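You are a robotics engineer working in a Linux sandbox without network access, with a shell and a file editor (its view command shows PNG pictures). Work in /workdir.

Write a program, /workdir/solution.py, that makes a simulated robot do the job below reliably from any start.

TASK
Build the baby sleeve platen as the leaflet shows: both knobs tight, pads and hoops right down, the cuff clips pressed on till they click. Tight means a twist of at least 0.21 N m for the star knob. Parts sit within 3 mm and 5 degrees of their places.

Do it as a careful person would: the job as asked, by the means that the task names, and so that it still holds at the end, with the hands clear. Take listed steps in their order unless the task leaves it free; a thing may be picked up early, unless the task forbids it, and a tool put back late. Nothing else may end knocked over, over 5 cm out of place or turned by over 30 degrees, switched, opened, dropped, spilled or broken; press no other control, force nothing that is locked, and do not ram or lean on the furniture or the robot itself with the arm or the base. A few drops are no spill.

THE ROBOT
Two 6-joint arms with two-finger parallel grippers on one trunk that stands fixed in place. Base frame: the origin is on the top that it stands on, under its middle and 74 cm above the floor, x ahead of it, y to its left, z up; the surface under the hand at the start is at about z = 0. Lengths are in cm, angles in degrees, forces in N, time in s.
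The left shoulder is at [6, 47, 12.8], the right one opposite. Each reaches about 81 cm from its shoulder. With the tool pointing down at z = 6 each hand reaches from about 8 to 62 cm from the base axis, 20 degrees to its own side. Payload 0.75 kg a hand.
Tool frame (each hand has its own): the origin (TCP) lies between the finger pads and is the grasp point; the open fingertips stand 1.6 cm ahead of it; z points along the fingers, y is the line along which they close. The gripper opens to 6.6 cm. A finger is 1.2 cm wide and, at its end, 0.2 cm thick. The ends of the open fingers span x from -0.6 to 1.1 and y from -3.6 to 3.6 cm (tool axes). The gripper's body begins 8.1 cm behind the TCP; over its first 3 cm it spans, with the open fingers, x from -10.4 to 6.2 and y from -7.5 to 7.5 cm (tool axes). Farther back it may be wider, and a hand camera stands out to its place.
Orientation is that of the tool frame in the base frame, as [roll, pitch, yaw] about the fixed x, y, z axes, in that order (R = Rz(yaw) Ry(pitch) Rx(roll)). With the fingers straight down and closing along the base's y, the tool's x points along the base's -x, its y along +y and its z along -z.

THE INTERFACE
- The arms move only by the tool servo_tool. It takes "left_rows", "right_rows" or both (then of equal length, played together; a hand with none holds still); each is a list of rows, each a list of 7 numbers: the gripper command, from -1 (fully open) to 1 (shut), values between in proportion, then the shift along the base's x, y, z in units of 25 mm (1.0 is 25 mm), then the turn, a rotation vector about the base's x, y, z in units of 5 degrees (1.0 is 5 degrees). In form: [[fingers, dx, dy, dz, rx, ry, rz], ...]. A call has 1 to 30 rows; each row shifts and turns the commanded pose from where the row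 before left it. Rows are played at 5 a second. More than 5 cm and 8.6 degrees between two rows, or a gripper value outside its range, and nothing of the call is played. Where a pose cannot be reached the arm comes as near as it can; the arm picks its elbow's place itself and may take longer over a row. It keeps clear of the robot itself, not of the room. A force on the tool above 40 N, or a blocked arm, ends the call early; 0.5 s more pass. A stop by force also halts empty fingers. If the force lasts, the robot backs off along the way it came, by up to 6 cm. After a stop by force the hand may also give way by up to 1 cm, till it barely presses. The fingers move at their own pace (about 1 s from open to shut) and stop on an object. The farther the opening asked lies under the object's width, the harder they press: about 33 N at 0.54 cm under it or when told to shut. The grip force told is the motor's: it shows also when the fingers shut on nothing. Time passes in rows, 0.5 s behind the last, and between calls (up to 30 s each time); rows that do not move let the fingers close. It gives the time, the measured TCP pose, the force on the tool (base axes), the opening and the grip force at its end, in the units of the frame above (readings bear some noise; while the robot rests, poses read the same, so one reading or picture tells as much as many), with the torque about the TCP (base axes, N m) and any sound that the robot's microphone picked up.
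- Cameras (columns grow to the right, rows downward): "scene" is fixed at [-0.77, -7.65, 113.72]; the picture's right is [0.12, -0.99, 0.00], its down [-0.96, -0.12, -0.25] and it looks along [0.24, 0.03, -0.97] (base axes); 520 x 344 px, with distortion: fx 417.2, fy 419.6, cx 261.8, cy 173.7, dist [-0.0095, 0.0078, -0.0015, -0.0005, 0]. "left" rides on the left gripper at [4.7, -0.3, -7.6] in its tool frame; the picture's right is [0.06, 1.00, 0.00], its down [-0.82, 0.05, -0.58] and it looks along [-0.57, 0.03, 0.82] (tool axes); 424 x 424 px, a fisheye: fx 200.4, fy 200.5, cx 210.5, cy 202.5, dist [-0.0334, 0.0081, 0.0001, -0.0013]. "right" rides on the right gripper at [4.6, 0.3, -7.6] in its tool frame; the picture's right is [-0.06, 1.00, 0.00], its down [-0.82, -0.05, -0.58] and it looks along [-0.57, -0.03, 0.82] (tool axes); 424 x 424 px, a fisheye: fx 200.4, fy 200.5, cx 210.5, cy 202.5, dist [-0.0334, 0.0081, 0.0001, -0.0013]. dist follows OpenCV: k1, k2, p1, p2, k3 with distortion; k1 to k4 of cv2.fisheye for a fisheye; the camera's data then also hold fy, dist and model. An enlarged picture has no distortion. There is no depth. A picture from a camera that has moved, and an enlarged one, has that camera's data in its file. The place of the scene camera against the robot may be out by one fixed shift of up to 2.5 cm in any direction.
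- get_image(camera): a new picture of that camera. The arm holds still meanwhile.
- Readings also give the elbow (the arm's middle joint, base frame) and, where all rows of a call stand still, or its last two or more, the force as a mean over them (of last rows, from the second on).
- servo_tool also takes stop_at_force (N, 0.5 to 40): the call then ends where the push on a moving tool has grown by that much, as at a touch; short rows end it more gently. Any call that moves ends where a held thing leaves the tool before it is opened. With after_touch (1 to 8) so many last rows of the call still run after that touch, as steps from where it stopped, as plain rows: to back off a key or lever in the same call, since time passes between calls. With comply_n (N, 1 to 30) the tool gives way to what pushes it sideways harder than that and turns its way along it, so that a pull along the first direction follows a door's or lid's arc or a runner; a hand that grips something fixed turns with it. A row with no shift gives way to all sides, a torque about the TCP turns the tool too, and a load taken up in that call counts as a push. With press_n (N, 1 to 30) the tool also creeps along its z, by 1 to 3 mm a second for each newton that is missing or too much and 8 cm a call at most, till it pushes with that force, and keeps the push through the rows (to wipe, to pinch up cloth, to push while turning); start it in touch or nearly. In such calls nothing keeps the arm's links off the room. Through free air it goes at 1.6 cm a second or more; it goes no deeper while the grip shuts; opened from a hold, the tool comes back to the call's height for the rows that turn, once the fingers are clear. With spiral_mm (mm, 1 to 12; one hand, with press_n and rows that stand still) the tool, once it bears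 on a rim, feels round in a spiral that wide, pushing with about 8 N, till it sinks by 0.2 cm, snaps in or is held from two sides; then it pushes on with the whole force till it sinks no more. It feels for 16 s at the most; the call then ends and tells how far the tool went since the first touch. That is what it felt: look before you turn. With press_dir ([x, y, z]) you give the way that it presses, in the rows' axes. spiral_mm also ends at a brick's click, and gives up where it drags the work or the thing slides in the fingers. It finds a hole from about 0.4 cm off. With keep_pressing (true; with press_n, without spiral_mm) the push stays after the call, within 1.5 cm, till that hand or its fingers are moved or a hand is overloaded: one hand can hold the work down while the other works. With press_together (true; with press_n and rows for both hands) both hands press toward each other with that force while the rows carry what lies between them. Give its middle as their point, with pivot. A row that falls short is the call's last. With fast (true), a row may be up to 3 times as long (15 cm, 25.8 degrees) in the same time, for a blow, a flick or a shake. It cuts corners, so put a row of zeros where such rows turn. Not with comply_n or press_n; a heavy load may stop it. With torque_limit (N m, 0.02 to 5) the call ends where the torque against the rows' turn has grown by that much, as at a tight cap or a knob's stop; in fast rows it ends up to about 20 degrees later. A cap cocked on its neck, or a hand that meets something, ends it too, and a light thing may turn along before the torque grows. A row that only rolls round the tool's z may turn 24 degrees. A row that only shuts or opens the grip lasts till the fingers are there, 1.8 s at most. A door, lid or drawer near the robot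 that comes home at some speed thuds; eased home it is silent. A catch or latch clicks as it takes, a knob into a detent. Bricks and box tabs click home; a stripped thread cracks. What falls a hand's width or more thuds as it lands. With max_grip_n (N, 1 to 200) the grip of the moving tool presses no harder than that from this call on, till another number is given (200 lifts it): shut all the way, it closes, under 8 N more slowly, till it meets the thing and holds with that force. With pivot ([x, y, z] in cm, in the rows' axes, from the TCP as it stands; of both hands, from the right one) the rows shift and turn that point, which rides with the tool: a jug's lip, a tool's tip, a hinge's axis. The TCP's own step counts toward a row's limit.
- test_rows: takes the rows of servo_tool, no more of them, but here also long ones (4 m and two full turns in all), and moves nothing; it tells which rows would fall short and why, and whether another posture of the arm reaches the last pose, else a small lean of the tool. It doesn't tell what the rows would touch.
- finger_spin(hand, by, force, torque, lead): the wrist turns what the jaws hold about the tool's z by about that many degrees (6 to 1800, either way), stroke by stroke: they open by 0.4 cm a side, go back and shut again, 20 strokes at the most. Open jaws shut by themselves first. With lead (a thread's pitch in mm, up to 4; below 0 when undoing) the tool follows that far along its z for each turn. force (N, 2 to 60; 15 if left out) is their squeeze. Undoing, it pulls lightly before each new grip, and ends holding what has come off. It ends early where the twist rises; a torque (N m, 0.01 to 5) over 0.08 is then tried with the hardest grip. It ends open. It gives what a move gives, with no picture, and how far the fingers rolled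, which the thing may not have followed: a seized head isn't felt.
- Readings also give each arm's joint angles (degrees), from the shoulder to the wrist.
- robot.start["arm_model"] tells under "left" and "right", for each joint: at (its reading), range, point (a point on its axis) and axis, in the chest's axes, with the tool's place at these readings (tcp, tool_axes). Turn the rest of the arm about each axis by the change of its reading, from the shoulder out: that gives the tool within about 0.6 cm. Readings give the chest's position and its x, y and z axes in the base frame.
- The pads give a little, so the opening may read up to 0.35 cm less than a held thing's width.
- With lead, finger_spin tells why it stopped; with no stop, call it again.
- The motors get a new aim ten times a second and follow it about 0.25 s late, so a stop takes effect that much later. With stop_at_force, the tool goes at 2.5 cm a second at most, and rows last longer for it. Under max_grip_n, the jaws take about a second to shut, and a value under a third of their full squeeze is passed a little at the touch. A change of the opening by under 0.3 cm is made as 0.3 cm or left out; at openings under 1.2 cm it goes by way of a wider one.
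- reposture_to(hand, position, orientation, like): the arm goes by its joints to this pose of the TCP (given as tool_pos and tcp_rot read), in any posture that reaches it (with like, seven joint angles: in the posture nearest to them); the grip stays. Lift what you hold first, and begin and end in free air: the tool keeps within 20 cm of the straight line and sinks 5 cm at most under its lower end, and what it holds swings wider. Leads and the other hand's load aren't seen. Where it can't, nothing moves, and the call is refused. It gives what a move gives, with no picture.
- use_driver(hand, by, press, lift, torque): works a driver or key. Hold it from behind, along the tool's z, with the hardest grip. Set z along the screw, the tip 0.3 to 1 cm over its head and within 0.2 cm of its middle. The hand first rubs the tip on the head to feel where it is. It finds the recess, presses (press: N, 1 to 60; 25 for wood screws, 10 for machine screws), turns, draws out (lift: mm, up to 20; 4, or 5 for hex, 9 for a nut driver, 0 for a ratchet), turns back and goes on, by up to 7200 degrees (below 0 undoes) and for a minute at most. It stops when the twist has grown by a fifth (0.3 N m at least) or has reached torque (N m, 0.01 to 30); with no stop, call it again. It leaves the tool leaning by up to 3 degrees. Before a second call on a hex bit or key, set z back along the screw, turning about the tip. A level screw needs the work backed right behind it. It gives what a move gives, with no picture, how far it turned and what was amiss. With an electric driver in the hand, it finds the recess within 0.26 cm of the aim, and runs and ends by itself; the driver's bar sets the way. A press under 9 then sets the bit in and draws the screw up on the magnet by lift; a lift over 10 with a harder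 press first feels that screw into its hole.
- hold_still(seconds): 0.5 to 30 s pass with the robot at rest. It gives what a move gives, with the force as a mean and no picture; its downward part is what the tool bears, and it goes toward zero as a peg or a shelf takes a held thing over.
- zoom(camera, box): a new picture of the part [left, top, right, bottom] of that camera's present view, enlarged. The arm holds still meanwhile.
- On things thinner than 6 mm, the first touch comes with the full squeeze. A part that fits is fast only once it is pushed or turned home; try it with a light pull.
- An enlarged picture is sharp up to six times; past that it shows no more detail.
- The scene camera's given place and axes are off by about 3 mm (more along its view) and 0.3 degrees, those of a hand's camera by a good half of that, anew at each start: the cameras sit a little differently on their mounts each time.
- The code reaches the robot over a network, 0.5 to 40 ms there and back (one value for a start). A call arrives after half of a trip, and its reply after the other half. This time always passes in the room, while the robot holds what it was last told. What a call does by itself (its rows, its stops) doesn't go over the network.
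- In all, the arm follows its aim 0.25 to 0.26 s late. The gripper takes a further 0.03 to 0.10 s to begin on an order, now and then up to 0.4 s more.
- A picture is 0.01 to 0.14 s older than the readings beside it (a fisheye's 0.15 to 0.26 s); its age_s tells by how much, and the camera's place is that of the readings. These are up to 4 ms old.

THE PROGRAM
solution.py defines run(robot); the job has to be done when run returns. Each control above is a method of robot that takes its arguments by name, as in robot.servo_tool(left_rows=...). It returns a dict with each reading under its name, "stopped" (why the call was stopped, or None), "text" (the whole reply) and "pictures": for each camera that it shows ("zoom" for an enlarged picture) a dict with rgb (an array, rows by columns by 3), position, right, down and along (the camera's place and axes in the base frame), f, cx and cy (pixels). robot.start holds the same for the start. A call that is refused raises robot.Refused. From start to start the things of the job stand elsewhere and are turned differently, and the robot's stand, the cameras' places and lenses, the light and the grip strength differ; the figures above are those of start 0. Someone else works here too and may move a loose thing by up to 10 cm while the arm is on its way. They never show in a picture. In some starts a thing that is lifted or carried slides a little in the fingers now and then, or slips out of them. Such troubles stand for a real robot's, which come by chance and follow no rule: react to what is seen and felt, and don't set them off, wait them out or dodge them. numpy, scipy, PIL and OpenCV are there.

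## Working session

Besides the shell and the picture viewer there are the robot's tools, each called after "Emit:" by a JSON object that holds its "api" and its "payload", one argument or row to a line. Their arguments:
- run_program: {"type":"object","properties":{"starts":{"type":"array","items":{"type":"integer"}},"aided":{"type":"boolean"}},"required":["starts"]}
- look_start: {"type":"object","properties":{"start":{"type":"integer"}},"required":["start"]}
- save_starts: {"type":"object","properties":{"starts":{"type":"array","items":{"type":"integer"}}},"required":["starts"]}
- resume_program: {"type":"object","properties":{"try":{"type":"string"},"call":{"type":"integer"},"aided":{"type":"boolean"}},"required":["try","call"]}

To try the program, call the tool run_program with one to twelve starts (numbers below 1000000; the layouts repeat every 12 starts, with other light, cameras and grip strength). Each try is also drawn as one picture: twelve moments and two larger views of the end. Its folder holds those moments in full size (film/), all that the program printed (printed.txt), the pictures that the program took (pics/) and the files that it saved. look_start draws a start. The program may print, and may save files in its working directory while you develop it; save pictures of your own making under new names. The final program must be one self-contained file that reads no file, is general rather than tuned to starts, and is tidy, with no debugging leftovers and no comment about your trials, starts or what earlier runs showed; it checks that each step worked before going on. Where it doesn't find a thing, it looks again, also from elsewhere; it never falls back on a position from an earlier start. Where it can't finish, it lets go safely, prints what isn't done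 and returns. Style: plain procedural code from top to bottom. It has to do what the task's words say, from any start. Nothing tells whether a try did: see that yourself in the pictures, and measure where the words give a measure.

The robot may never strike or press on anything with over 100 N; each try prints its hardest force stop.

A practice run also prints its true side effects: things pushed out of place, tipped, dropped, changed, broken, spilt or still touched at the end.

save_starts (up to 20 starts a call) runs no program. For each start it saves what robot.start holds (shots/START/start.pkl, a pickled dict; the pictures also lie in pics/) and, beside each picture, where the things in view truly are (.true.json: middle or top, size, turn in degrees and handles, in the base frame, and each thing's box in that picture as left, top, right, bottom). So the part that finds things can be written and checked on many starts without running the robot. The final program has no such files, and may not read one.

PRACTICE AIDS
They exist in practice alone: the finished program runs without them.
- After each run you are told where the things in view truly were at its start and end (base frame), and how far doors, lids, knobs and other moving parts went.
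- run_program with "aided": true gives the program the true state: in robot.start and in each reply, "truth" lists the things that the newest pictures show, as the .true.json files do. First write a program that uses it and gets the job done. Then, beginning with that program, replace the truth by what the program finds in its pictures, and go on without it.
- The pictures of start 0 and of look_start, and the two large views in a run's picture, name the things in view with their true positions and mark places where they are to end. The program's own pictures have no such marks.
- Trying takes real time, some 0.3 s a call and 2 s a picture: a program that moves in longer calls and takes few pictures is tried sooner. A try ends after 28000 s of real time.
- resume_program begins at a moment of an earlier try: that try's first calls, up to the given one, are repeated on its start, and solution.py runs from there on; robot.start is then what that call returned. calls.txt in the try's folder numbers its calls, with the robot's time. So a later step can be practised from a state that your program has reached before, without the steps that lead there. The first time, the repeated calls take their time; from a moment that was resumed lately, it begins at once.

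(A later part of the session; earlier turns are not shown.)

```bash
cd /workdir; cat src/00_head* src/10_shapes* src/40_world*
```

```text
"""Build the baby sleeve platen.

The scene camera finds the parts; the hand cameras then measure every part, and the
place it goes to, by fitting its known edges.  Lengths are in cm, angles in degrees.
A pose is a 4 x 4 matrix; a part's own frame has its origin in the middle of its
underside, and x along its length.
"""
import functools
import itertools

import cv2
import numpy as np
from scipy.ndimage import gaussian_filter1d
from scipy.spatial.transform import Rotation


# ---------------------------------------------------------------- poses

def unit(v):
    return v / (np.linalg.norm(v, axis=-1, keepdims=True) + 1e-12)


def turn(vector):
    """Rotation matrix of a rotation vector in degrees."""
    return cv2.Rodrigues(np.radians(np.asarray(vector, float)))[0]


def pose(x=0.0, y=0.0, z=0.0, yaw=0.0, pitch=0.0, roll=0.0):
    T = np.eye(4)
    T[:3, :3] = turn([0, 0, yaw]) @ turn([0, pitch, 0]) @ turn([roll, 0, 0])
    T[:3, 3] = x, y, z
    return T


def inv(T):
    S = np.eye(4)
    S[:3, :3] = T[:3, :3].T
    S[:3, 3] = -S[:3, :3] @ T[:3, 3]
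    return S


def apply(T, points):
    return np.asarray(points, float) @ T[:3, :3].T + T[:3, 3]


def moved(T, step):
    """T shifted by step[:3] and turned about its own origin by step[3:] (base axes)."""
    S = T.copy()
    S[:3, :3] = turn(step[3:6]) @ T[:3, :3]
    S[:3, 3] += step[:3]
    return S


def raised(T, height):
    return moved(T, np.array([0, 0, height, 0, 0, 0.0]))


def gap(T, S):
    """The step that takes T to S."""
    angle = Rotation.from_matrix(S[:3, :3] @ T[:3, :3].T).as_rotvec(degrees=True)
    return np.r_[S[:3, 3] - T[:3, 3], angle]


def heading(T):
    return np.degrees(np.arctan2(T[1, 0], T[0, 0]))


def lean(T):
    return np.degrees(np.arccos(np.clip(T[2, 2], -1, 1)))


def size(v):
    return float(np.linalg.norm(v))


def spread(*deviations, axes=np.eye(4)):
    """Covariance of a step with these deviations along and about the axes of a pose."""
    scaled = np.kron(np.eye(2), axes[:3, :3]) * deviations
    return scaled @ scaled.T


# ---------------------------------------------------------------- shapes
# An edge point is a row: place, tangent, the normals of its two faces, and its sort.
# OUTLINE points count only where the part ends against what lies behind it, FACE
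# points whenever their first face is seen.  POST and DETAIL are the same two without
# a telling colour.

OUTLINE, FACE, POST, DETAIL = 0, 1, 2, 3
UP, DOWN = (0, 0, 1), (0, 0, -1)


def line(a, b, face, other, sort, step=0.3):
    a, b = np.array(a, float), np.array(b, float)
    n = max(1, round(size(b - a) / step))
    along = (np.arange(n)[:, None] + 0.5) / n
    return np.hstack([a + (b - a) * along, np.tile([*unit(b - a), *face, *other, sort], (n, 1))])


def loop(corners, z, sort, face=UP, step=0.3, bevel=0.0):
    """Level edges through the corners, with the material on their left; bevel leans their first face outward."""
    edges = []
    for a, b in zip(corners, np.roll(corners, -1, 0)):
        side = unit(np.array([b[1] - a[1], a[0] - b[0], 0]))
        edges.append(line((*a, z), (*b, z), unit(face + bevel * side), side, sort, step))
    return np.vstack(edges)


def oblong(x0, x1, half, radius=0.0, radius_low=None):
    """Corners of a rounded rectangle, anticlockwise."""
    low = radius if radius_low is None else radius_low
    corners = []
    for k, (x, y, r) in enumerate([(x1, half, radius), (x0, half, low), (x0, -half, low), (x1, -half, radius)]):
        middle = np.array([x - r * (1 if k in (0, 3) else -1), y - r * np.sign(y)])
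        for a in np.radians(90 * k + np.linspace(0, 90, 5 if r else 1)):
            corners.append(middle + r * np.array([np.cos(a), np.sin(a)]))
    return np.array(corners)


def ring(x, y, radius, n=14):
    a = np.arange(n) * 2 * np.pi / n
    return np.c_[x + radius * np.cos(a), y + radius * np.sin(a)]


def circle(x, y, z, radius, sort=DETAIL, face=UP, n=14):
    return loop(ring(x, y, radius / np.cos(np.pi / n), n), z, sort, face, step=9)


def uprights(corners, z0, z1, sort=OUTLINE, step=0.3):
    sides = np.roll(corners, -1, 0) - corners
    normals = unit(np.c_[sides[:, 1], -sides[:, 0], np.zeros(len(sides))])
    return np.vstack([line((*c, z0), (*c, z1), n, m, sort, step)
                      for c, n, m in zip(corners, normals, np.roll(normals, 1, 0))])


def prism(corners, z0, z1):
    return np.vstack([loop(corners, z1, OUTLINE), loop(corners, z0, OUTLINE, DOWN), uprights(corners, z0, z1)])


def block(x0, x1, y0, y1, z0, z1):
    """A convex solid as rows (normal, offset): inside is normal . p <= offset."""
    return np.c_[np.vstack([np.eye(3), -np.eye(3)]), [x1, y1, z1, -x0, -y0, -z0]]


def placed(solids, T, margin=0.0):
    normals = solids[..., :3] @ T[:3, :3].T
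    return np.concatenate([normals, (solids[..., 3] + normals @ T[:3, 3] + margin)[..., None]], -1)


def distances(points, solids):
    """For each point, about how far it is from the nearest solid; negative inside one."""
    planes = np.reshape(solids, (-1, 4)).astype(np.float32)
    flat = np.reshape(points, (-1, 3)).astype(np.float32)
    beyond = (planes[:, :3] @ flat.T - planes[:, 3:]).reshape(-1, 6, len(flat))
    return beyond.max(1).min(0, initial=99).reshape(np.shape(points)[:-1])


def lattice(box, step):
    """Points that fill a box, its corners among them."""
    axes = [np.linspace(a, b, int(np.ceil((b - a) / step)) + 1) for a, b in np.reshape(box, (3, 2))]
    return np.array(list(itertools.product(*axes)))


def shape(colour, edges, boxes, rests=(), symmetry=1, solids=None, sheen=0.0):
    """A kind of part: its edges, the boxes that fill it, and the poses in which it can lie.

    A face that is seen more aslant than sheen (a cosine) mirrors the table, and its edges can't be trusted."""
    return dict(colour=colour, edges=np.vstack(edges), boxes=np.array(boxes, float), symmetry=symmetry, sheen=sheen,
                solids=np.array(solids or [block(*box) for box in boxes]), rests=[pose(), *rests],
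                hull=np.vstack([lattice(box, 2.7) for box in boxes]))


def star(radius):
    a = np.arange(40) * np.pi / 20
    return (radius + 0.1 * np.cos(5 * a))[:, None] * np.c_[np.cos(a), np.sin(a)]


def finger_corner(side, across, outer, back, opening):
    """A point on one of a finger's four long edges, so far back from its tip (tool frame)."""
    x = 0.855 + 0.236 * back if across > 0 else -0.132 - 0.254 * back
    y = 0.176 + 0.305 * back if outer > 0 else 0.044 * back
    return np.array([x, side * (opening / 2 + y), TIP - back])


def finger_edges(side):
    """Outline edges of the end of an open finger."""
    def at(across, outer, back):
        return finger_corner(side, across, outer, back, OPEN)
    flank = {1: unit(np.array([1, 0, 0.236])), -1: unit(np.array([-1, 0, 0.254]))}
    face = {1: unit(np.array([0, side, 0.305])), -1: unit(np.array([0, -side, -0.044]))}
    return np.vstack([*[line(at(a, b, 0), at(a, b, 3), flank[a], face[b], OUTLINE, 0.2) for a in flank for b in face],
                      line(at(1, -1, 0), at(-1, -1, 0), face[-1], UP, OUTLINE, 0.13)])


def finger_solid(side, opening):
    planes = []
    for normal, corner in (((1, 0, 0.236), (1, 1)), ((-1, 0, 0.254), (-1, 1)), ((0, side, 0.305), (1, 1)),
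                           ((0, -side, -0.044), (1, -1)), (UP, (1, 1))):
        normal = unit(np.array(normal, float))
        planes.append([*normal, normal @ finger_corner(side, *corner, 0, opening)])
    return np.array(planes + [[*DOWN, 7.5]])


TIP, OPEN = 1.6, 6.6                                          # fingertips ahead of the TCP; widest opening
SHEET = (0, -0.94, 0.34)                                      # the way the leaflet faces
PLATE, RISER, BAR = 1.0, 3.0, 1.0                             # heights of parts
BED, FLOOR, RIM = 0.4, 1.2, 1.6                               # of a bed's flange, and its pocket's floor and rim
STUD_X, PIN_X, ROW_Y, STUD_TOP, PIN_TOP = 8.25, 1.95, 4.5, 6.42, 5.03
BED_HOLE, POCKET_X, PEG_X = 11.6, -4.4, 7.9                   # along a bed
ROWS = (ROW_Y, -ROW_Y)
PINS = [(x, y, top) for x, top in ((STUD_X, STUD_TOP), (PIN_X, PIN_TOP)) for y in ROWS]
BED_OUTLINE = np.vstack([[[13.1, -2.6], [13.1, 2.6], [4.31, 2.6]], oblong(-13.1, 4.3, 3.2, 0.52, 1.53), [[4.31, -2.6]]])

ON_SIDE = pose(0, 1.5, 1.4, roll=90)                          # a riser that has fallen over
STEM = np.array([placed(block(-0.72, 0.72, -0.3, 0.3, 0, 1.0), pose(yaw=yaw))        # a knob's, of brass
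                 for yaw in (0, 45, 90, 135)])

SHAPES = {
    'base': shape('blue', [loop(oblong(-10.75, 10.75, 7.5, 1.18), PLATE, FACE),
                           *[circle(x, y, top, 0.19) for x, y, top in PINS],
                           *[circle(PIN_X, y, PIN_TOP - 0.16, 0.3) for y in ROWS],
                           *[uprights(ring(x, y, 0.31, 16), 2.0, top - 0.2, POST) for x, y, top in PINS]],
                  [(-10.75, 10.75, -7.5, 7.5, 0, PLATE),
                   *[(x - 0.2, x + 0.2, y - 0.2, y + 0.2, PLATE, top - 0.2) for x, y, top in PINS]]),
    'bed': shape('metal', [loop(BED_OUTLINE, BED, FACE), circle(BED_HOLE, 0, BED, 0.37), circle(5.3, 0, BED, 0.37),
                           circle(PEG_X, 1.8, RIM, 0.14), circle(PEG_X, -1.8, RIM, 0.14),
                           loop(oblong(-11.87, 3.07, 1.95, 0.91), RIM, DETAIL, step=0.5),
                           loop(oblong(-11.56, 2.77, 1.665, 0.64)[::-1], RIM, DETAIL, step=0.5)],
                 [(-13.1, 4.3, -3.2, 3.2, 0, BED), (4.3, 13.1, -2.6, 2.6, 0, BED), (-11.7, 2.9, -1.9, 1.9, BED, RIM),
                  (7.75, 8.05, 1.65, 1.95, BED, RIM), (7.75, 8.05, -1.95, -1.65, BED, RIM)]),
    'hoop': shape('metal', [loop(oblong(-8.4, 8.4, 2.9, 1.9), 1.3, FACE),
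                            loop(oblong(-7.62, 7.62, 2.115, 1.06)[::-1], 1.15, FACE)],
                  [(-7, 7, 2.2, 2.9, 0, 1.3), (-7, 7, -2.9, -2.2, 0, 1.3),
                   (7.7, 8.4, -1.7, 1.7, 0, 1.3), (-8.4, -7.7, -1.7, 1.7, 0, 1.3)], symmetry=2),
    'riser': shape('black', [prism(oblong(-9.5, 9.5, 1.4), 0, RISER), circle(8.0, 0, RISER, 0.37),
                             circle(1.7, 0, RISER, 0.37)],
                   [(-9.5, 9.5, -1.4, 1.4, 0, RISER)], rests=[ON_SIDE], sheen=0.27),
    'bar': shape('green', [loop(oblong(-6.2, 6.2, 1.19), BAR, FACE), *[circle(x, 0, BAR, 0.38) for x in ROWS]],
                 [(-6.2, 6.2, -1.2, 1.2, 0, BAR)], symmetry=2),
    'pad': shape('red', [loop(oblong(-7, 7, 1.49, 0.56), 0.9, FACE)], [(-7, 7, -1.5, 1.5, 0, 0.9)], symmetry=2),
    'knob': shape('red', [loop(star(1.225), 2.3, DETAIL), loop(star(1.395), 2.08, OUTLINE, bevel=0.8),
                          loop(star(1.395), 1.03, OUTLINE, DOWN), uprights(star(1.395), 1.03, 2.08, step=0.4),
                          circle(0, 0, 0, 0.75, POST, DOWN), circle(0, 0, 0, 0.33, face=DOWN)],
                  [(-1, 1, -1, 1, 1.0, 2.25), (-0.55, 0.55, -0.55, 0.55, 0, 1.0)],
                  rests=[*[pose(1.4, 0, 1.25, pitch=-81.5) @ pose(yaw=spin) for spin in (0, 24, 48)],
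                         pose(z=2.3, roll=180)], symmetry=5,
                  solids=[placed(block(-1.2, 1.2, -0.5, 0.5, 1.05, 2.15), pose(yaw=yaw)) for yaw in (0, 45, 90, 135)]),
    'clip': shape('yellow', [prism(oblong(-0.8, 0.8, 2.6), 0, 1.6), prism(oblong(-0.38, 0.38, 1.23), 1.6, 2.78),
                             circle(0, 1.8, 0, 0.27, face=DOWN), circle(0, -1.8, 0, 0.27, face=DOWN)],
                  [(-0.8, 0.8, -2.6, 2.6, 0, 1.6), (-0.38, 0.38, -1.23, 1.23, 1.5, 2.78)],
                  rests=[pose(-1.2, 0, 0.8, pitch=90)], symmetry=2),
    'leaflet': shape('metal', [line((-21, 0, 0), (21, 0, 0), SHEET, (0, -0.34, -0.94), FACE, 1.0),
                               *[line((x, 0, 0), (x, 9.65, 26.5), SHEET, (x / 21, 0, 0), FACE, 1.0)
                                 for x in (21, -21)]],
                     [(-21, 21, 0, 3, -0.2, -0.1)],
                     solids=[np.vstack([block(-21, 21, 0, 20, 0, 26.5)[[0, 1, 2, 3, 5]], [*SHEET, 0]])]),
    'platen': shape('any', [circle(0, 0, 0, 1)], [(-16.4, 10.75, -7.7, 7.7, 1, 5.5)]),
    'fingers': shape('black', [finger_edges(1), finger_edges(-1)], [(0, 0.1, 0, 0.1, -40, -39)]),
}


def corners(kind):
    """The eight corners of each of a part's boxes."""
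    return np.array([list(itertools.product(box[:2], box[2:4], box[4:])) for box in SHAPES[kind]['boxes']])




# ---------------------------------------------------------------- the room
# A part is a dict: its kind, its pose (None while it is lost), and once it is built in,
# its seat, which is its pose on the base, its sway there, whether it is fast (screwed
# tight or clicked on), and whether it has been seen to be home.

parts = []
NO_SOLIDS = np.zeros((0, 6, 4))
scene = {}          # the scene camera's place and the error of its height; the table's sides
SWAY = 1.3          # how far a part can turn on its pins
FOOT = 11.2, 7.0    # radius and height of the room round its foot that an arm refuses to enter
OVERHANG = 3.5      # how far the arms may go beyond the table's sides


def the(kind):
    return next(part for part in parts if part['kind'] == kind)


def carried(part):
    return any(arms[hand]['load'] is part for hand in HANDS)


def resting(*but):
    """The parts whose places are known and that are not in a hand."""
    return [part for part in parts
            if part['pose'] is not None and not carried(part) and all(part is not p for p in but)]


def in_platen(part):
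    return part['kind'] == 'base' or part['seat'] is not None


def perched(part):
    """Whether a loose part lies on something instead of on the table."""
    return part['seat'] is None and not np.allclose(laid(part['kind'], part['pose']), part['pose'], atol=0.01)


def carrier(part):
    """The part that this one moves with: its bed, or else itself."""
    on_bed = part['seat'] is not None and RULES[part['kind']]['on'] == 'bed'
    return support_of(part['kind'], part['seat']) if on_bed else part


def seat_pose(kind, seat):
    support = support_of(kind, seat)
    return support['pose'] @ (seat if support['seat'] is None else inv(support['seat']) @ seat)


def move_platen(T):
    """Note the base's pose, and with it that of all that is built in."""
    the('base')['pose'] = T
    for part in (part for kind in ORDER for part in built(kind)):
        pivot = RULES[part['kind']]['keys'].mean(0)
        swayed = pose(*pivot, part['sway']) @ pose(*-pivot)
        part['pose'] = None if T is None else seat_pose(part['kind'], part['seat']) @ swayed


def group_of(some, origin):
    return [(part['kind'], inv(origin) @ part['pose']) for part in some]


def bodies_of(some, origin):
    """Parts as bodies for a fit, one for each part; those that are built in can sway about their guides."""
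    bodies = []
    for part in some:
        sway = np.zeros(6)
        if part['seat'] is not None:
            pivot = apply(part['pose'], RULES[part['kind']]['keys'].mean(0))
            sway = SWAY / 2 * np.r_[np.radians(np.cross(UP, origin[:3, 3] - pivot)), UP]
        bodies.append((group_of([p for p in some if carrier(p) is part], origin), np.outer(sway, sway)))
    return bodies


def solids_of(some, T=np.eye(4)):
    return np.concatenate([NO_SOLIDS, *[placed(SHAPES[part['kind']]['solids'], T @ part['pose']) for part in some]])


def beam(a, b, half):
    along = unit(b - a)
    across = unit(np.cross(along, [0.01, 0.02, 1]))
    T = pose(*a)
    T[:3, :3] = np.c_[along, across, np.cross(along, across)]
    return placed(block(-half, size(b - a) + half, -half, half, -half, half), T)


def octagon(centre, radius, height):
    side = 0.42 * radius
    return [placed(block(-radius, radius, -side, side, -2, height), pose(*centre, 0, yaw)) for yaw in (0, 45, 90, 135)]


def trunk_solids():
    """The pole with its head, and the two plinths that the arms turn on."""
    origin = pose(*belief['errors'][:, :2].mean(0))
    solids = [block(-3.8, 3.8, -3.8, 3.8, 0, 7), beam(np.array([0, 0, 5.0]), np.array([-16, 0, 56.0]), 2.5),
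              block(-18, -10, -6, 6, 60, 74), *octagon((0, 0), 5, 1)]
    for hand in HANDS:
        solids += octagon(arms[hand]['shoulder'][:2], 10.5, 2) + octagon(arms[hand]['shoulder'][:2], 7, 17)
    return placed(np.array(solids), origin)


def arm_solids(hand, q):
    """Upper arm, forearm, and the gripper with its fingers."""
    elbow, wrist, T = where(hand, q)
    return np.array([beam(arms[hand]['shoulder'] + [0, 0, 4], elbow, 4.5), beam(elbow, wrist, 4.0),
                     placed(block(-12.5, 6.5, -4, 4, -20, -7), T), placed(block(-3, 3, -8, 8, -12, -4), T),
                     placed(block(-2, 2.5, -5.5, 5.5, -4, 2), T)])


def other(hand):
    return HANDS[1 - HANDS.index(hand)]


def obstacles(hand, *but):
    return np.concatenate([solids_of(resting(*but)), trunk_solids(), arm_solids(other(hand), joints(other(hand)))])


@functools.lru_cache(maxsize=200)
def gripper_balls(opening):
    """Balls that cover the gripper, as rows of place (tool frame) and radius."""
    balls = []
    for side, back in itertools.product((1, -1), (0, 0.8, 1.7, 2.7, 4, 5.5, 7.2)):
        for outer in (1, -1) if back else (1,):
            ends = [finger_corner(side, across, outer, back, opening) for across in (1, -1)]
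            balls += [[*point, 0.06 * back] for point in np.linspace(*ends, 3 if back > 1 else 2)]
    for box in ((-2.5, 2.5, -7.5, 7.5, -11, -7.6), (5.9, 5.9, -1.2, 1.2, -9.6, -7.4),
                (-10.7, -5, -2.5, 2.5, -10.3, -10.3), (-12.2, -12.2, -2.5, 2.5, -13.4, -13.4),
                (-8.7, 3, -2.5, 2.5, -16, -16)):
        balls += [[*point, 0.6] for point in lattice(box, 5.1)]
    return np.array(balls)


def inside_sides(points):
    """How far points lie inside the nearer side of the table."""
    return np.minimum(points[..., 1] - scene['sides'][0], scene['sides'][1] - points[..., 1])


def clearance(hand, q, solids, balls, table=True):
    """For each row of joints, how far the balls on the tool and the arm stay from the solids and the room's limits."""
    elbow, wrist, T = where(hand, q)
    on_tool, as_read = (np.einsum('nij,pj->npi', S[:, :3, :3], balls[:, :3]) + S[:, None, :3, 3]
                        for S in (T, forward(hand, q)))
    upper = about(2, q[:, 0]) @ about(1, q[:, 1])
    on_arm = np.stack([elbow + share * (wrist - elbow) for share in np.linspace(0, 1, 5)]
                      + [elbow + upper @ (-6, side, 0) for side in (3, -3)], 1)
    points, radii = np.concatenate([on_tool, on_arm], 1), np.r_[balls[:, 3], np.full(5, 4.5), 2.0, 2.0]
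    room = np.minimum(distances(points, solids), inside_sides(points) + OVERHANG)
    off_foot = np.maximum(np.linalg.norm(as_read[..., :2] - arms[hand]['shoulder'][:2], axis=2) - FOOT[0],
                          as_read[..., 2] - FOOT[1])
    if table:
        room = np.minimum(room, points[..., 2])
    return np.minimum((room - radii).min(1), (off_foot - balls[:, 3])[:, :len(gripper_balls(OPEN))].min(1))


def tool_balls(hand):
    """The gripper as it is now, with what it holds."""
    balls, load = gripper_balls(round(now[hand + '_grip_width'], 1)), arms[hand]['load']
    if load is None:
        return balls
    hull = apply(load['grip'], SHAPES[load['kind']]['hull'])
    return np.vstack([balls, np.c_[hull, np.zeros(len(hull))]])


# ---------------------------------------------------------------- routes

TUCKED = np.array([0, -20.0, 100, 0, 100, 0])
STANCES = (TUCKED, np.array([0, -5.0, 75, 0, 110, 0]), np.array([0, -5.0, 105, 0, 80, 0]))


def detours(hand, a, b):
    """Ways from the joints a to the joints b, as lists of waypoints."""
    def lifted(q, height):
        return solve(hand, raised(where(hand, q)[2], height))

    def drawn_in(q, stance, roll):
        return np.r_[q[0], stance[1:5], roll[5]]
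    yield [b]
    for height in (4, 9, 16):
        yield [lifted(a, height), b]
        yield [lifted(b, height), b]
        yield [lifted(a, height), lifted(b, height), b]
    for stance, height in itertools.product(STANCES, (0, 8)):
        for first, second in ((a, b), (a, a), (b, b)):
            yield [lifted(a, height), drawn_in(a, stance, first), drawn_in(b, stance, second), lifted(b, height), b]


def travel(robot, hand, goal):
    """Take the arm to these joints, clear of everything that is known."""
    start, solids, balls = joints(hand), obstacles(hand), tool_balls(hand)
    wanted = min(2.5, clearance(hand, np.array([start, goal]), solids, balls).min() - 0.3)
    best, most = None, -np.inf
    for way in detours(hand, start, goal):
        if leeway(hand, np.array(way)).min() < min(0, leeway(hand, np.array([start, goal])).min()) - 0.5:
            continue
        room = clearance(hand, paced(hand, [start, *way], 2.5), solids, balls).min()
        if room > most:
            best, most = way, room
        if room >= wanted:
            break
    print('  travel', hand, goal.round(), 'ways', best and len(best), 'room', round(most, 1), round(wanted, 1))  # dev
    if most < min(0.5, wanted):
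        raise Trouble('no clear way')
    stopped = drive(robot, hand, best)
    if stopped:
        raise Trouble(stopped)


def park(robot, hand):
    if np.abs(joints(hand) - TUCKED).max() > 8:
        travel(robot, hand, TUCKED)
```

```bash
cd /workdir; cat src/20_vision*; sed -n 1600,1720p runs/060_start84/out.txt | cut -c1-220
```

```text
# ---------------------------------------------------------------- pictures

def project(pic, points):
    d = points - pic['position']
    x, y, z = d @ pic['right'], d @ pic['down'], d @ pic['along']
    k = pic.get('dist')
    if pic.get('model') == 'fisheye':
        r = np.hypot(x, y) + 1e-9
        t = np.arctan2(r, z)
        scale = t * (1 + k[0] * t ** 2 + k[1] * t ** 4 + k[2] * t ** 6 + k[3] * t ** 8) / r
        x, y = x * scale, y * scale
    else:
        z = np.maximum(z, 1e-3)
        x, y = x / z, y / z
        if k is not None:
            r2 = np.minimum(x * x + y * y, 2.0)
            scale = 1 + k[0] * r2 + k[1] * r2 ** 2 + k[4] * r2 ** 3
            x, y = (x * scale + 2 * k[2] * x * y + k[3] * (r2 + 2 * x * x),
                    y * scale + 2 * k[3] * x * y + k[2] * (r2 + 2 * y * y))
    return np.stack([pic['cx'] + pic['f'] * x, pic['cy'] + pic.get('fy', pic['f']) * y], -1) - 0.5


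def in_view(pic, uv, margin=2.0):
    height, width = pic['rgb'].shape[:2]
    u, v = uv[..., 0], uv[..., 1]
    seen = (u > margin) & (u < width - 1 - margin) & (v > margin) & (v < height - 1 - margin)
    if pic.get('model') == 'fisheye':
        seen &= np.hypot(u - pic['cx'], v - pic['cy']) < 0.495 * width - margin
    return seen


def hidden(eye, points, solids):
    """Which points lie behind one of the solids, seen from the eye."""
    if not len(solids) or not len(points):
        return np.zeros(len(points), bool)
    normals = solids[..., :3].reshape(-1, 3)
    room = (solids[..., 3].ravel() - normals @ eye)[None]
    rate = (points - eye) @ normals.T
    rate[np.abs(rate) < 1e-9] = 1e-9
    at = room / rate
    shape = (len(points),) + solids.shape[:2]
    enter = np.where(rate < 0, at, -9.0).reshape(shape).max(2)
    leave = np.where(rate > 0, at, 9.0).reshape(shape).min(2)
    return (np.maximum(enter, 0) < np.minimum(leave, 1)).any(1)


def table_colour(rgb):
    """Median colour of the teal top in a picture, or None."""
    f = rgb.reshape(-1, 3)[::7].astype(np.float32) + 1
    r, g, b = f.T
    teal = (g > 1.25 * r) & (b > 1.15 * r) & (b < 1.2 * g) & (b > 0.8 * g) & (g > 50)
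    return np.median(f[teal], 0) if teal.sum() > 150 else None


def ramp(value, zero, one):
    return np.clip((value - zero) / (one - zero), 0, 1)


def likeness(rgb, colour):
    """How much white-balanced pixels look like the named colour, 0 to 1."""
    logs = np.log(np.maximum(rgb, 0) + 4)
    a, b = logs[..., 0] - logs[..., 1], logs[..., 2] - logs[..., 1]
    if colour == 'blue':
        return ramp(b, 0.12, 0.28) * ramp(a, 0.2, 0.0)
    if colour == 'red':
        return ramp(a, 0.25, 0.55) * ramp(b, -0.9, -0.6)
    if colour == 'green':
        return ramp(b, -0.18, -0.38) * ramp(a, -0.15, -0.3)
    if colour == 'yellow':
        return ramp(b, -0.45, -0.85) * ramp(a, -0.3, -0.12) * ramp(a, 0.6, 0.4)
    if colour == 'any':
        return 1 - likeness(rgb, 'teal')
    if colour == 'teal':
        return ramp(a, -0.2, -0.33) * ramp(np.abs(b), 0.28, 0.15)
    neutral = ramp(a, -0.32, -0.15) * ramp(a, 0.4, 0.22) * ramp(np.abs(b), 0.36, 0.22)
    if colour == 'black':
        return np.maximum(neutral * np.maximum(ramp(rgb[..., 1], 105, 80), 0.6 * ramp(rgb[..., 1], 200, 160)),
                          ramp(rgb.max(-1), 65, 50))
    return neutral * ramp(rgb[..., 1], 62, 85)


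def balanced(pic, gains, robot=()):
    """The picture with a white-balanced copy of its pixels, and the robot's solids in its way."""
    return dict(pic, img=(pic['rgb'] * gains).astype(np.float32), robot=np.reshape(robot, (-1, 6, 4)))


def white_gains(rgb):
    table = table_colour(rgb)
    return np.ones(3) if table is None else np.array([0.64, 1.0, 1.0]) * table[1] / table


def sample(img, uv):
    uv = uv.astype(np.float32)
    return cv2.remap(img, uv[..., 0], uv[..., 1], cv2.INTER_LINEAR, borderMode=cv2.BORDER_REPLICATE)


# ---------------------------------------------------------------- edge fitting

def seen_edges(pic, shape, T, solids):
    """Indices, places, pixels and outward picture normals of a shape's edge points that are in view."""
    edges, R, eye = shape['edges'], T[:3, :3], pic['position']
    points = apply(T, edges[:, :3])
    to_eye = unit(eye - points)
    first = np.sum(to_eye * (edges[:, 6:9] @ R.T), 1)
    second = np.sum(to_eye * (edges[:, 9:12] @ R.T), 1)
    away = (edges[:, 9:12] + edges[:, 6:9] * (edges[:, 12:13] % 2 == OUTLINE)) @ R.T
    uv = project(pic, points)
    seen = np.where(edges[:, 12] % 2 == OUTLINE, (first > 0) != (second > 0), first > 0.15)
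    seen &= (np.maximum(first, second) > shape['sheen']) & (to_eye @ pic['along'] < -0.3) & in_view(pic, uv, 4)
    outline = seen & (edges[:, 12] == OUTLINE)
    seen[outline] = ~hidden(eye, (points + 0.1 * away - 6 * to_eye)[outline], placed(shape['solids'], T))
    index = np.nonzero(seen)[0]
    index = index[~hidden(eye, points[index], solids)]
    points, uv = points[index], uv[index]
    tangent = unit(project(pic, points + 0.01 * edges[index, 3:6] @ R.T) - uv)
    normal = np.c_[-tangent[:, 1], tangent[:, 0]]
    outward = project(pic, points + 0.01 * away[index]) - uv
    normal *= np.where(np.sum(outward * normal, 1) < 0, -1, 1)[:, None]
    return index, points, uv, normal


def match_edges(pic, shape, T, solids, reach):
    """Search across each visible edge point for the picture's edge, within reach (cm).

    Gives the points' indices, the pixels found, the normals, the pixels per cm, and
    a mask of the points that found an edge."""
    index, points, uv, normal = seen_edges(pic, shape, T, solids)
    if not len(index):
        return index, uv, normal, np.zeros(0), np.zeros(0, bool)
    d = points - pic['position']
    scale = pic['f'] / (np.linalg.norm(d, axis=1) if pic.get('model') == 'fisheye' else d @ pic['along'])
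    span = np.clip(reach * scale, 1.5, 45)[:, None]
    pitch = 0.5 if span.max() < 10 else 1.0
    offsets = np.arange(-np.ceil(span.max()) - 4, np.ceil(span.max()) + 4.1, pitch)
    across = uv[:, None] + offsets[None, :, None] * normal[:, None]
    tangent = np.c_[normal[:, 1], -normal[:, 0]][:, None]
    profile = sum(sample(pic['img'], across + k * tangent) for k in (-1.3, 0, 1.3)) / 3
    slope = np.linalg.norm(gaussian_filter1d(profile, 0.8 / pitch, axis=1, order=1, mode='nearest'), axis=2) / pitch
    own, sorts = likeness(profile, shape['colour']), shape['edges'][index, 12:13]
    lit = own * profile.sum(2)
    lit *= own.max(1, keepdims=True) / (lit.max(1, keepdims=True) + 1e-6)       # a top face is brighter than its sides
    own = np.where(sorts == FACE, lit, own)
    inside, outside = np.roll(own, int(2.5 / pitch), 1), np.roll(own, -int(2.5 / pitch), 1)
    fitting = inside * (1.25 - outside)
    weight = np.where(sorts >= POST, 0.8, fitting)
    peak = (slope >= np.roll(slope, 1, 1)) & (slope > np.roll(slope, -1, 1)) & (np.abs(offsets) <= span)
    score = np.where(peak & (slope > 2.0), np.sqrt(slope), 0) * weight * np.exp(-0.6 * (offsets / span) ** 2)
    best = np.clip(score.argmax(1), 1, len(offsets) - 2)
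    rows = np.arange(len(index))
    before, top, after = (slope[rows, best + k] for k in (-1, 0, 1))
    found = offsets[best] + pitch * np.clip(0.5 * (before - after) / np.minimum(before - 2 * top + after, -1e-6), -1, 1)
    return index, uv + found[:, None] * normal, normal, scale, score[rows, best] > 0.35


def edge_rows(pic, points, found, normal, origin):
    """Residuals (pixels) and their change with a step of the body about the origin."""
    uv = project(pic, points)
    slope = np.stack([np.sum((project(pic, points + 0.001 * e) - uv) * normal, 1) for e in np.eye(3)], 1) / 0.001
    return np.sum((found - uv) * normal, 1), np.hstack([slope, np.radians(np.cross(points - origin, slope))])


def fit_bodies(pics, bodies, start, doubt, blockers, reaches):
    """Pose of a group of bodies, near start with this covariance.

    A body is a list of (kind, pose within the group), and the covariance of its play against
    the group.  Gives the pose, its covariance, the share and the number of the visible edge
    points that agree with it, and the step that each body has made within its play."""
    stiff, blockers = np.linalg.inv(doubt), np.reshape(blockers, (-1, 6, 4))
    shapes = [(k, SHAPES[kind], S) for k, (body, _) in enumerate(bodies) for kind, S in body]
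    plays = np.reshape([play for _, play in bodies], (-1, 6, 6))
    T, steps = start.copy(), np.zeros((len(bodies), 6))
    for reach in reaches:
        own = [placed(shape['solids'], moved(T, steps[k]) @ S, -0.03) for k, shape, S in shapes]
        matches, visible = [], 0
        for pic, (k, shape, S) in itertools.product(pics, shapes):
            solids = np.concatenate([pic['robot'], blockers, *own])
            index, found, normal, scale, ok = match_edges(pic, shape, moved(T, steps[k]) @ S, solids, reach)
            visible += len(index)
            if ok.any():
                matches.append((k, pic, apply(S, shape['edges'][index[ok], :3]), found[ok], normal[ok], scale[ok]))
        if not matches:
            return T, doubt, 0.0, 0, steps
        for tighten in (0.5, 0.3, 0.2, 0.12):
            firmness, pull, count = np.zeros_like(plays), np.zeros_like(steps), 0
            for k, pic, points, found, normal, scale in matches:
                miss, rows = edge_rows(pic, apply(moved(T, steps[k]), points), found, normal, T[:3, 3])
                noise = np.hypot(0.25, 0.008 * scale)
                width = np.maximum(1.5 * noise, tighten * reach * scale)
                weight = 1 / (1 + (miss / width) ** 2) ** 2 / np.maximum(noise, width / 3) ** 2 / 9
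                firmness[k] += rows.T @ (rows * weight[:, None])
                pull[k] += rows.T @ (weight * (miss + rows @ steps[k]))
                count += int(np.sum(np.abs(miss) < np.hypot(0.8, 0.035 * scale)))
            give = np.linalg.inv(np.eye(6) + firmness @ plays)
            firmness, pull = give @ firmness, np.einsum('kij,kj->ki', give, pull)
            info = stiff + firmness.sum(0)
            step = np.linalg.solve(info, pull.sum(0) + stiff @ gap(T, start))
            T, steps = moved(T, step), np.einsum('kij,kj->ki', plays, pull - firmness @ step)
    return T, np.linalg.inv(info), count / visible, count, steps


def fit_pose(pics, shapes, start, doubt, blockers, reaches):
    """The same for one rigid body, without the steps."""
    return fit_bodies(pics, [(shapes, np.zeros((6, 6)))], start, doubt, blockers, reaches)[:4]


# ---------------------------------------------------------------- finding things

GRID = 0.3      # cell size of the views from above


def middle(kind):
    points = corners(kind).reshape(-1, 3)
    return (points.min(0) + points.max(0)) / 2


def alike(kind, T):
    """The poses in which a part looks just as it does at T."""
    count = SHAPES[kind]['symmetry']
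    return [T @ pose(yaw=360 * k / count) for k in range(count)]


def laid(kind, T):
    """The nearest pose in which the part lies on the table."""
    rest = max((S for rest in SHAPES[kind]['rests'] for S in alike(kind, rest)),
               key=lambda R: round(R[2, :3] @ T[2, :3], 6))
    M = T[:3, :3] @ rest[:3, :3].T
    S = pose(yaw=np.degrees(np.arctan2(M[1, 0] - M[0, 1], M[0, 0] + M[1, 1]))) @ rest
    S[:2, 3] += (apply(T, middle(kind)) - apply(S, middle(kind)))[:2]
    return S


def settled(kind, T):
    """The pose of a part that is seen at T: on the table, unless it clearly lies on something or leans against it."""
    S = laid(kind, T)
    height = (apply(T, middle(kind)) - apply(S, middle(kind)))[2]
    lowest = apply(T, SHAPES[kind]['hull'])[:, 2].min()
    if height > 0.45 or (height > -0.2 and size(gap(S, T)[3:]) > (16 if kind == 'knob' else 5)):
        return raised(T, -lowest) if height > 0.8 and lowest < 0.6 else T
    return S


def top_view(pics, low, high, height):
    """Colours of a level plane on a grid from low to high (nan where no picture shows it), and the grid."""
    x, y = np.meshgrid(*(np.arange(a, b, GRID) for a, b in zip(low, high)), indexing='ij')
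    points = np.stack([x, y, np.full_like(x, height)], -1)
    view = np.full(points.shape, np.nan, np.float32)
    for pic in pics:
        uv = project(pic, points)
        seen = in_view(pic, uv) & ((points - pic['position']) @ pic['along'] > 1)
        view[seen] = sample(pic['img'], uv)[seen]
    return view, points


def shadow(pic, grid, solids, floor):
    """At which points of a level grid the picture shows one of the solids, above the floor's height."""
    eye, coarse = pic['position'], grid[::2, ::2]
    beyond = eye + (coarse - eye) * (eye[2] - floor) / (eye[2] - coarse[..., 2:])
    mask = hidden(eye, beyond.reshape(-1, 3), solids).reshape(coarse.shape[:2])
    return mask.repeat(2, 0).repeat(2, 1)[:grid.shape[0], :grid.shape[1]]


def in_sight(pic, kind, T, blockers):
    """The share of a part that a picture shows."""
    points = apply(T, SHAPES[kind]['hull'])
    seen = in_view(pic, project(pic, points)) & ((points - pic['position']) @ pic['along'] > 1)
    solids = np.concatenate([pic['robot'], placed(blockers, pose(), -0.1)])
    return np.mean(seen & ~hidden(pic['position'], points, solids))


def coverage(pics, kind, T, blockers):
    """How well a part at T and the patch of its colour in the pictures cover each other, 0 to 1."""
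    shape, centre, both, either = SHAPES[kind], apply(T, middle(kind)), 0, 1e-6
    reach = np.linalg.norm(shape['hull'] - middle(kind), axis=1).max() + 0.6
    for pic in pics:
        eye = pic['position']
        along = unit(centre - eye)
        across = unit(np.cross(along, pic['down']))
        axes = np.array([across, np.cross(along, across), along])
        plane = centre + lattice((-reach, reach, -reach, reach, 0, 0), reach / 24) @ axes
        plane = plane[in_view(pic, project(pic, plane))]
        if len(plane):
            beyond = plane + reach * unit(plane - eye)
            inside = hidden(eye, beyond, placed(shape['solids'], T))
            counts = ~hidden(eye, plane, pic['robot']) & (inside | ~hidden(eye, beyond, blockers))
            if kind == 'knob' and apply(inv(T), eye)[2] < 1:
                inside &= ~hidden(eye, beyond, placed(STEM, T))
            coloured = likeness(sample(pic['img'], project(pic, plane)[None])[0], shape['colour'])
            both += (coloured * inside)[counts].sum()
            either += np.maximum(coloured, inside)[counts].sum()
    return both / either


def distinct_rests(kind):
    """The rests of a part that differ in outline."""
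    return SHAPES[kind]['rests'][:1 if kind == 'riser' else None]


def stencil(kind, T):
    """Weights for the part's footprint and for a band of ground round it, centred on the origin."""
    outline = apply(T, corners(kind))[..., :2] / GRID
    half = np.ceil(np.abs(outline).max((0, 1)) + 2.2 / GRID).astype(int)
    inside = np.zeros(2 * half + 1, np.uint8)
    for box in outline:
        cv2.fillConvexPoly(inside, cv2.convexHull(np.round((box + half)[:, ::-1] * 16).astype(np.int32)), 1, shift=4)
    away = cv2.distanceTransform(1 - inside, cv2.DIST_L2, 3) * GRID
    return [(mask / mask.sum()).astype(np.float32) for mask in (inside, (away > 0.7) & (away < 2.0))]


def likely_poses(pics, kind, low, high, taken, count):
    """Poses on the table at which the colours suit the part, best first; taken are other things' solids."""
    shape, height = SHAPES[kind], SHAPES[kind]['boxes'][0, 4:].mean()
    view, points = top_view(pics, low, high, height)
    unknown = ~np.isfinite(view[..., 0]) | shadow(pics[0], points, pics[0]['robot'], height)
    other = shadow(pics[0], points, taken, 0.3)
    view = np.nan_to_num(view)
    ground = np.maximum(likeness(view, 'teal'), shadow(pics[0], points, taken, -8))
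    maps = [np.where(unknown, 0.4, m).astype(np.float32) for m in (likeness(view, shape['colour']) * ~other, ground)]
    step = np.clip(60 / np.abs(shape['boxes']).max(), 4, 18)
    turns = [pose(yaw=yaw) @ rest for rest in distinct_rests(kind)
             for yaw in np.arange(0, 360 / shape['symmetry'], step)]
    best, which = np.zeros(other.shape, np.float32), np.zeros(other.shape, int)
    for k, T in enumerate(turns):
        score = np.prod([cv2.filter2D(m, -1, w, borderType=cv2.BORDER_REPLICATE)
                         for m, w in zip(maps, stencil(kind, T))], 0)
        which[score > best] = k
        best = np.maximum(best, score)
    found = []
    while len(found) < count and best.max() > (0.18 if kind in ('base', 'leaflet') else 0.27):
        i, j = np.unravel_index(best.argmax(), best.shape)
        found.append(pose(*points[i, j, :2]) @ turns[which[i, j]])
        cv2.circle(best, (int(j), int(i)), int(max(2.5, 0.5 * np.abs(shape['boxes']).max()) / GRID), 0, -1)
    return found


def variants(kind, T):
    """Poses that look much like T from above."""
    centre, facing, poses = apply(T, middle(kind)), heading(T @ pose(yaw=90)) - 90, []
    for rest in distinct_rests(kind):
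        span = 360 // SHAPES[kind]['symmetry'] if abs(rest[2, 2]) > 0.9 else 360
        poses += [pose(yaw=facing + yaw) @ rest for yaw in range(0, span, 24 if kind == 'knob' else 180)]
    return [pose(*(centre - apply(S, middle(kind)))[:2]) @ S for S in poses]


def overlap(kind, T, solids, allowed=0.0):
    """Whether more than the allowed share of a part at T would lie well inside the solids."""
    points = np.vstack([lattice(box, 0.7) for box in SHAPES[kind]['boxes']])
    return len(solids) > 0 and np.mean(distances(apply(T, points), solids) < -0.25) > allowed


def find(pics, kind, low, high, taken, count, doubt):
    """Poses of up to count parts of a kind that lie on the table between low and high, best first."""
    fits = []
    for T in likely_poses(pics, kind, low, high, taken, count + 2):
        near = [pic for pic in pics if in_view(pic, project(pic, apply(T, SHAPES[kind]['hull']))).any()]
        tries = [fit_pose(near, [(kind, pose())], S, doubt, taken, (1.2, 0.6, 0.3, 0.15, 0.1))
                 for S in variants(kind, T)]
        covers = [coverage(near, kind, fit[0], taken) for fit in tries]
        (T, _, share, number), cover = max(zip(tries, covers), key=lambda pair: pair[0][2] + 3 * pair[1])
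        shown = in_sight(pics[0], kind, T, taken)
        print('  find', kind, apply(T, middle(kind)).round(1), round(lean(T)), round(heading(T)), round(share, 2), number, round(cover, 2), round(shown, 2))  # dev
        enough = 0.5 if kind == 'leaflet' or cover > 0.8 else 0.65
        allowed = 0.05 if share > 0.85 and number > 100 else 0.0        # it may have pushed the other thing aside
        if share > enough and number > 20 and shown > 0.6 and not overlap(kind, T, taken, allowed):
            fits.append((share * number, T))
    found = []
    for _, T in sorted(fits, key=lambda fit: -fit[0]):
        if not any(overlap(kind, T, placed(SHAPES[kind]['solids'], S, 0.4)) for S in found):
            found.append(T)
    return found[:count]
    [rec 436 t=2537 cpu=149]
  orient loose [-0.06  0.06  0.   -0.02 -0.13  0.1 ] 0.91 306 sd [0.01 0.   0.01 0.11 0.16 0.05] []
    [rec 437 t=2537 cpu=149]
    surprise 0.5
  measure hoop [-0.   -0.01  0.02 -0.13 -0.01  0.09] 0.92 332 [0.92]
    [rec 438 t=2537 cpu=149]
    steered [-0.03 -0.06 -0.04] [-0.2  0.3  0.2] 
  orient platen [0. 0. 0. 0. 0. 0.] 0.0 0 sd [0.7 0.7 0.7 2.  2.  2. ] [np.float64(-0.7), np.float64(-0.5)]
    [rec 439 t=2541 cpu=149]
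  orient loose [-0.03  0.03  0.01  0.09 -0.16  0.16] 0.92 283 sd [0.01 0.   0.01 0.1  0.13 0.05] []
    [rec 440 t=2541 cpu=150]
    surprise 0.5
  measure hoop [-0.   -0.    0.01  0.05 -0.02  0.04] 0.94 300 [0.94]
    [rec 441 t=2541 cpu=150]
  closed in [-0.02 -0.   -0.05 -0.14  0.22  0.02]
  width 5.75 32.9
  load hoop [ 0.02 -0.   -0.01  0.2  -0.   -0.06] 0.9 447 
    [rec 442 t=2546 cpu=150]
  MARK 36 hoop held call 1616
  view (array([0.4, 3. ]), np.float64(0.05))
  travel right [ 56.  22.  82.   1.  77. 158.] ways 1 room 2.5 2.2
   REMARK right [48. 19. 86.  3. 77. 95.] [ -28.9  -16.6   25.3   -1.1  -10.9 -246.2] stopped in row 30 (right hand): the held thing left the tool; the commanded pose is now the measured one
Trying again: stopped in row 30 (right hand): the held thing left the tool; the commanded pose is now the measured one
  MARK 37 hoop call 1617
  travel left [  0. -20. 100.   0. 100.   0.] ways 1 room 8.5 2.5
  travel right [  0. -20. 100.   0. 100.   0.] ways 1 room 8.5 2.5
  find hoop [ 37.7 -14.8   0.5] 0 137 0.67 285 0.61 0.59
  find hoop [ 40.8 -17.6   0.5] 0 137 0.33 224 0.3 0.78
  find hoop [ -4.3 -10.3   0.7] 0 90 0.24 106 0.09 0.75
    [rec 443 t=2561 cpu=152]
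  travel left [  0. -20. 100.   0. 100.   0.] ways 1 room 8.5 2.5
  travel right [  0.  -5.  75.   0. 110.   0.] ways 1 room 12.5 2.5
  find hoop [ 37.7 -14.7   0.5] 0 137 0.67 285 0.61 0.59
  find hoop [ 40.8 -17.6   0.5] 0 137 0.33 222 0.3 0.78
  find hoop [ -4.3 -10.4   0.6] 0 90 0.24 107 0.09 0.76
    [rec 444 t=2566 cpu=153]
  travel left [-30.  -5.  75.   0. 110.   0.] ways 1 room 9.1 2.5
  travel right [  0. -20. 100.   0. 100.   0.] ways 1 room 11.6 2.5
  find hoop [ 37.7 -14.8   0.5] 0 137 0.66 283 0.61 0.59
  find hoop [ 40.8 -17.6   0.5] 0 137 0.33 222 0.3 0.78
  find hoop [ -4.3 -10.4   0.7] 0 90 0.24 106 0.09 0.75
    [rec 445 t=2572 cpu=155]
  travel left [-61.  40.  30.   0. 108.  72.] ways 1 room 10.4 2.5
  orient platen [-0.    0.01 -0.1   0.07  0.69  0.24] 0.75 936 sd [0.02 0.01 0.03 0.12 0.21 0.11] [np.float64(-0.5), np.float64(-0.5)]
    [rec 446 t=2579 cpu=155]
    surprise 3.2
  orient loose [0. 0. 0. 0. 0. 0.] 0.0 0 sd [0.7 0.7 0.7 2.  2.  2. ] []
    [rec 447 t=2579 cpu=155]
  find hoop [ 36.3 -17.    0.7] 0 155 0.79 63 0.51 0.38
  find hoop [ 40.2 -18.9   0.7] 0 154 0.39 53 0.27 0.55
  find hoop [ 39.1 -24.4   0.6] 0 68 0.63 43 0.46 0.34
  travel left [  0. -20. 100.   0. 100.   0.] ways 1 room 8.5 2.5
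  travel right [  57.   37.   35.    2.  108. -118.] ways 1 room 11.6 2.5
  orient platen [-0.13 -0.22 -0.02  0.06 -0.5  -0.3 ] 0.73 845 sd [0.03 0.02 0.03 0.19 0.18 0.16] [np.float64(-0.5), np.float64(-0.4)]
    [rec 448 t=2591 cpu=156]
    surprise 3.6
  orient loose [0. 0. 0. 0. 0. 0.] 0.0 0 sd [0.7 0.7 0.7 2.  2.  2. ] []
    [rec 449 t=2591 cpu=156]
  find hoop [ 36.8 -16.1   0.7] 0 143 0.32 51 0.44 0.6
  find hoop [ 40.2 -18.5   0.7] 0 143 0.13 27 0.34 0.81
  travel right [  0. -20. 100.   0. 100.   0.] ways 1 room 11.5 2.5
  travel left [-52.  28.  52.   0.  98. 127.] ways 1 room 8.7 2.5
  orient platen [-0.04 -0.01 -0.14  0.01  0.34  0.1 ] 0.7 668 sd [0.03 0.02 0.03 0.14 0.18 0.12] [np.float64(-0.5), np.float64(-0.5)]
    [rec 450 t=2604 cpu=157]
    surprise 1.7
  orient loose [ 0.06  0.36  0.09 -0.39  0.   -0.04] 1.0 175 sd [0.32 0.27 0.58 0.79 1.   0.79] []
    [rec 451 t=2604 cpu=157]
    surprise 4.3
  find hoop [ 34.1 -17.1   0.7] 0 146 0.17 20 0.23 0.5
  travel left [  0. -20. 100.   0. 100.   0.] ways 1 room 8.4 2.5
  travel right [  51.   30.   47.    2.  103. -124.] ways 1 room 12.0 2.5
  orient platen [-0.05 -0.06  0.05  0.33 -0.32 -0.25] 0.7 785 sd [0.03 0.02 0.03 0.19 0.18 0.15] [np.float64(-0.6), np.float64(-0.4)]
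    [rec 452 t=2618 cpu=157]
    surprise 1.8
  orient loose [0. 0. 0. 0. 0. 0.] 0.0 0 sd [0.7 0.7 0.7 2.  2.  2. ] []
    [rec 453 t=2618 cpu=157]
  find hoop [ 37.  -15.5   0.7] 0 145 0.55 92 0.38 0.61
  find hoop [ 40.1 -18.2   0.7] 0 141 0.16 35 0.35 0.81
  find hoop [ 41.1 -12.4   0.6] 0 146 0.31 68 0.31 0.81
  travel right [  0. -20. 100.   0. 100.   0.] ways 1 room 11.5 2.5
  travel left [-57. -13. 106.   0.  85. 122.] ways 1 room 7.6 2.5
  orient platen [ 0.15  0.12  0.03  0.24 -0.5   0.49] 0.71 748 sd [0.04 0.04 0.04 0.16 0.25 0.19] [np.float64(-0.4), np.float64(-0.0)]
    [rec 454 t=2631 cpu=158]
    surprise 2.6
  orient loose [ 0.14  0.06 -0.03 -0.18  0.22  0.2 ] 0.88 80 sd [0.16 0.09 0.51 1.07 1.53 0.43] []
    [rec 455 t=2631 cpu=158]
    surprise 1.0
  find hoop [-3.  25.   0.6] 0 90 0.23 48 0.05 1.0
  find hoop [-3.4  8.9  0.6] 0 96 0.13 21 0.08 0.75
  find hoop [-3.1 32.3  0.6] 0 91 0.3 50 0.06 0.8
  travel left [  0. -20. 100.   0. 100.   0.] ways 1 room 7.9 2.5
  travel right [  56.  -11.  104.    2.   88. -120.] ways 1 room 11.2 2.5
  orient platen [ 0.1  -0.06 -0.04  0.09 -0.47 -0.25] 0.74 851 sd [0.02 0.03 0.03 0.17 0.22 0.15] [np.float64(-0.4), np.float64(-0.3)]
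    [rec 456 t=2645 cpu=159]
    surprise 1.7
  orient loose [0. 0. 0. 0. 0. 0.] 0.0 0 sd [0.7 0.7 0.7 2.  2.  2. ] []
    [rec 457 t=2645 cpu=159]
  find hoop [ 39.4 -14.    0.6] 0 129 0.92 78 0.62 0.35
  find hoop [ 42.  -17.2   0.6] 0 129 0.71 57 0.5 0.35
  find hoop [ 37.1 -11.1   0.6] 0 128 0.83 70 0.63 0.38
  travel right [  0. -20. 100.   0. 100.   0.] ways 1 room 11.0 2.5
  travel left [-17.   7.  83.   0.  88. 162.] ways 1 room 8.5 2.5
  orient platen [-0.12 -0.15 -0.04  1.07  0.63  0.06] 0.46 175 sd [0.16 0.49 0.33 0.48 0.76 0.39] [np.float64(-0.2), np.float64(-0.3)]
    [rec 458 t=2658 cpu=160]
  orient loose [ 0.02 -0.06 -0.27  0.15  0.26 -0.15] 0.82 261 sd [0.03 0.02 0.08 0.48 0.88 0.2 ] []
    [rec 459 t=2658 cpu=160]
    surprise 3.4
  find hoop [45.9 30.4  0.8] 0 171 0.88 191 0.68 0.79
  find hoop [59.2 11.9  0.7] 0 94 0.87 82 0.79 0.44
  plan hoop [ 8.9 10.7  8.9 10.7]
PLAN hoop left 9 True [-7.8  4.5  4.4] 8.9 t 2658.2
  travel left [-26.   5. 111.   6.  48. 160.] ways 1 room 7.0 2.5
  orient platen [ 0.01  0.01 -0.1   0.78  0.45  2.79] 0.4 25 sd [0.21 0.57 0.49 1.76 1.51 0.82] [np.float64(-0.4), np.float64(-0.3)]
    [rec 460 t=2663 cpu=161]
  orient loose [-0.05 -0.   -0.09  0.37 -0.42 -0.25] 0.8 430 sd [0.02 0.01 0.02 0.36 0.44 0.06] []
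    [rec 461 t=2663 cpu=161]
    surprise 1.4
  measure hoop [-0.03 -0.    0.01  0.25 -0.46  0.17] 0.89 343 [0.89, 0.73, 0.75, 0.61, 0.67]
    [rec 462 t=2663 cpu=161]
    steered [0.01 0.04 0.03] [-0.  -0.1  0.5] 
  orient platen [ 0.01  0.   -0.01 -0.02  0.02 -0.02] 1.0 1 sd [0.56 0.7  0.55 1.92 1.91 1.94] [np.float64(-0.4), np.float64(-0.3)]
```

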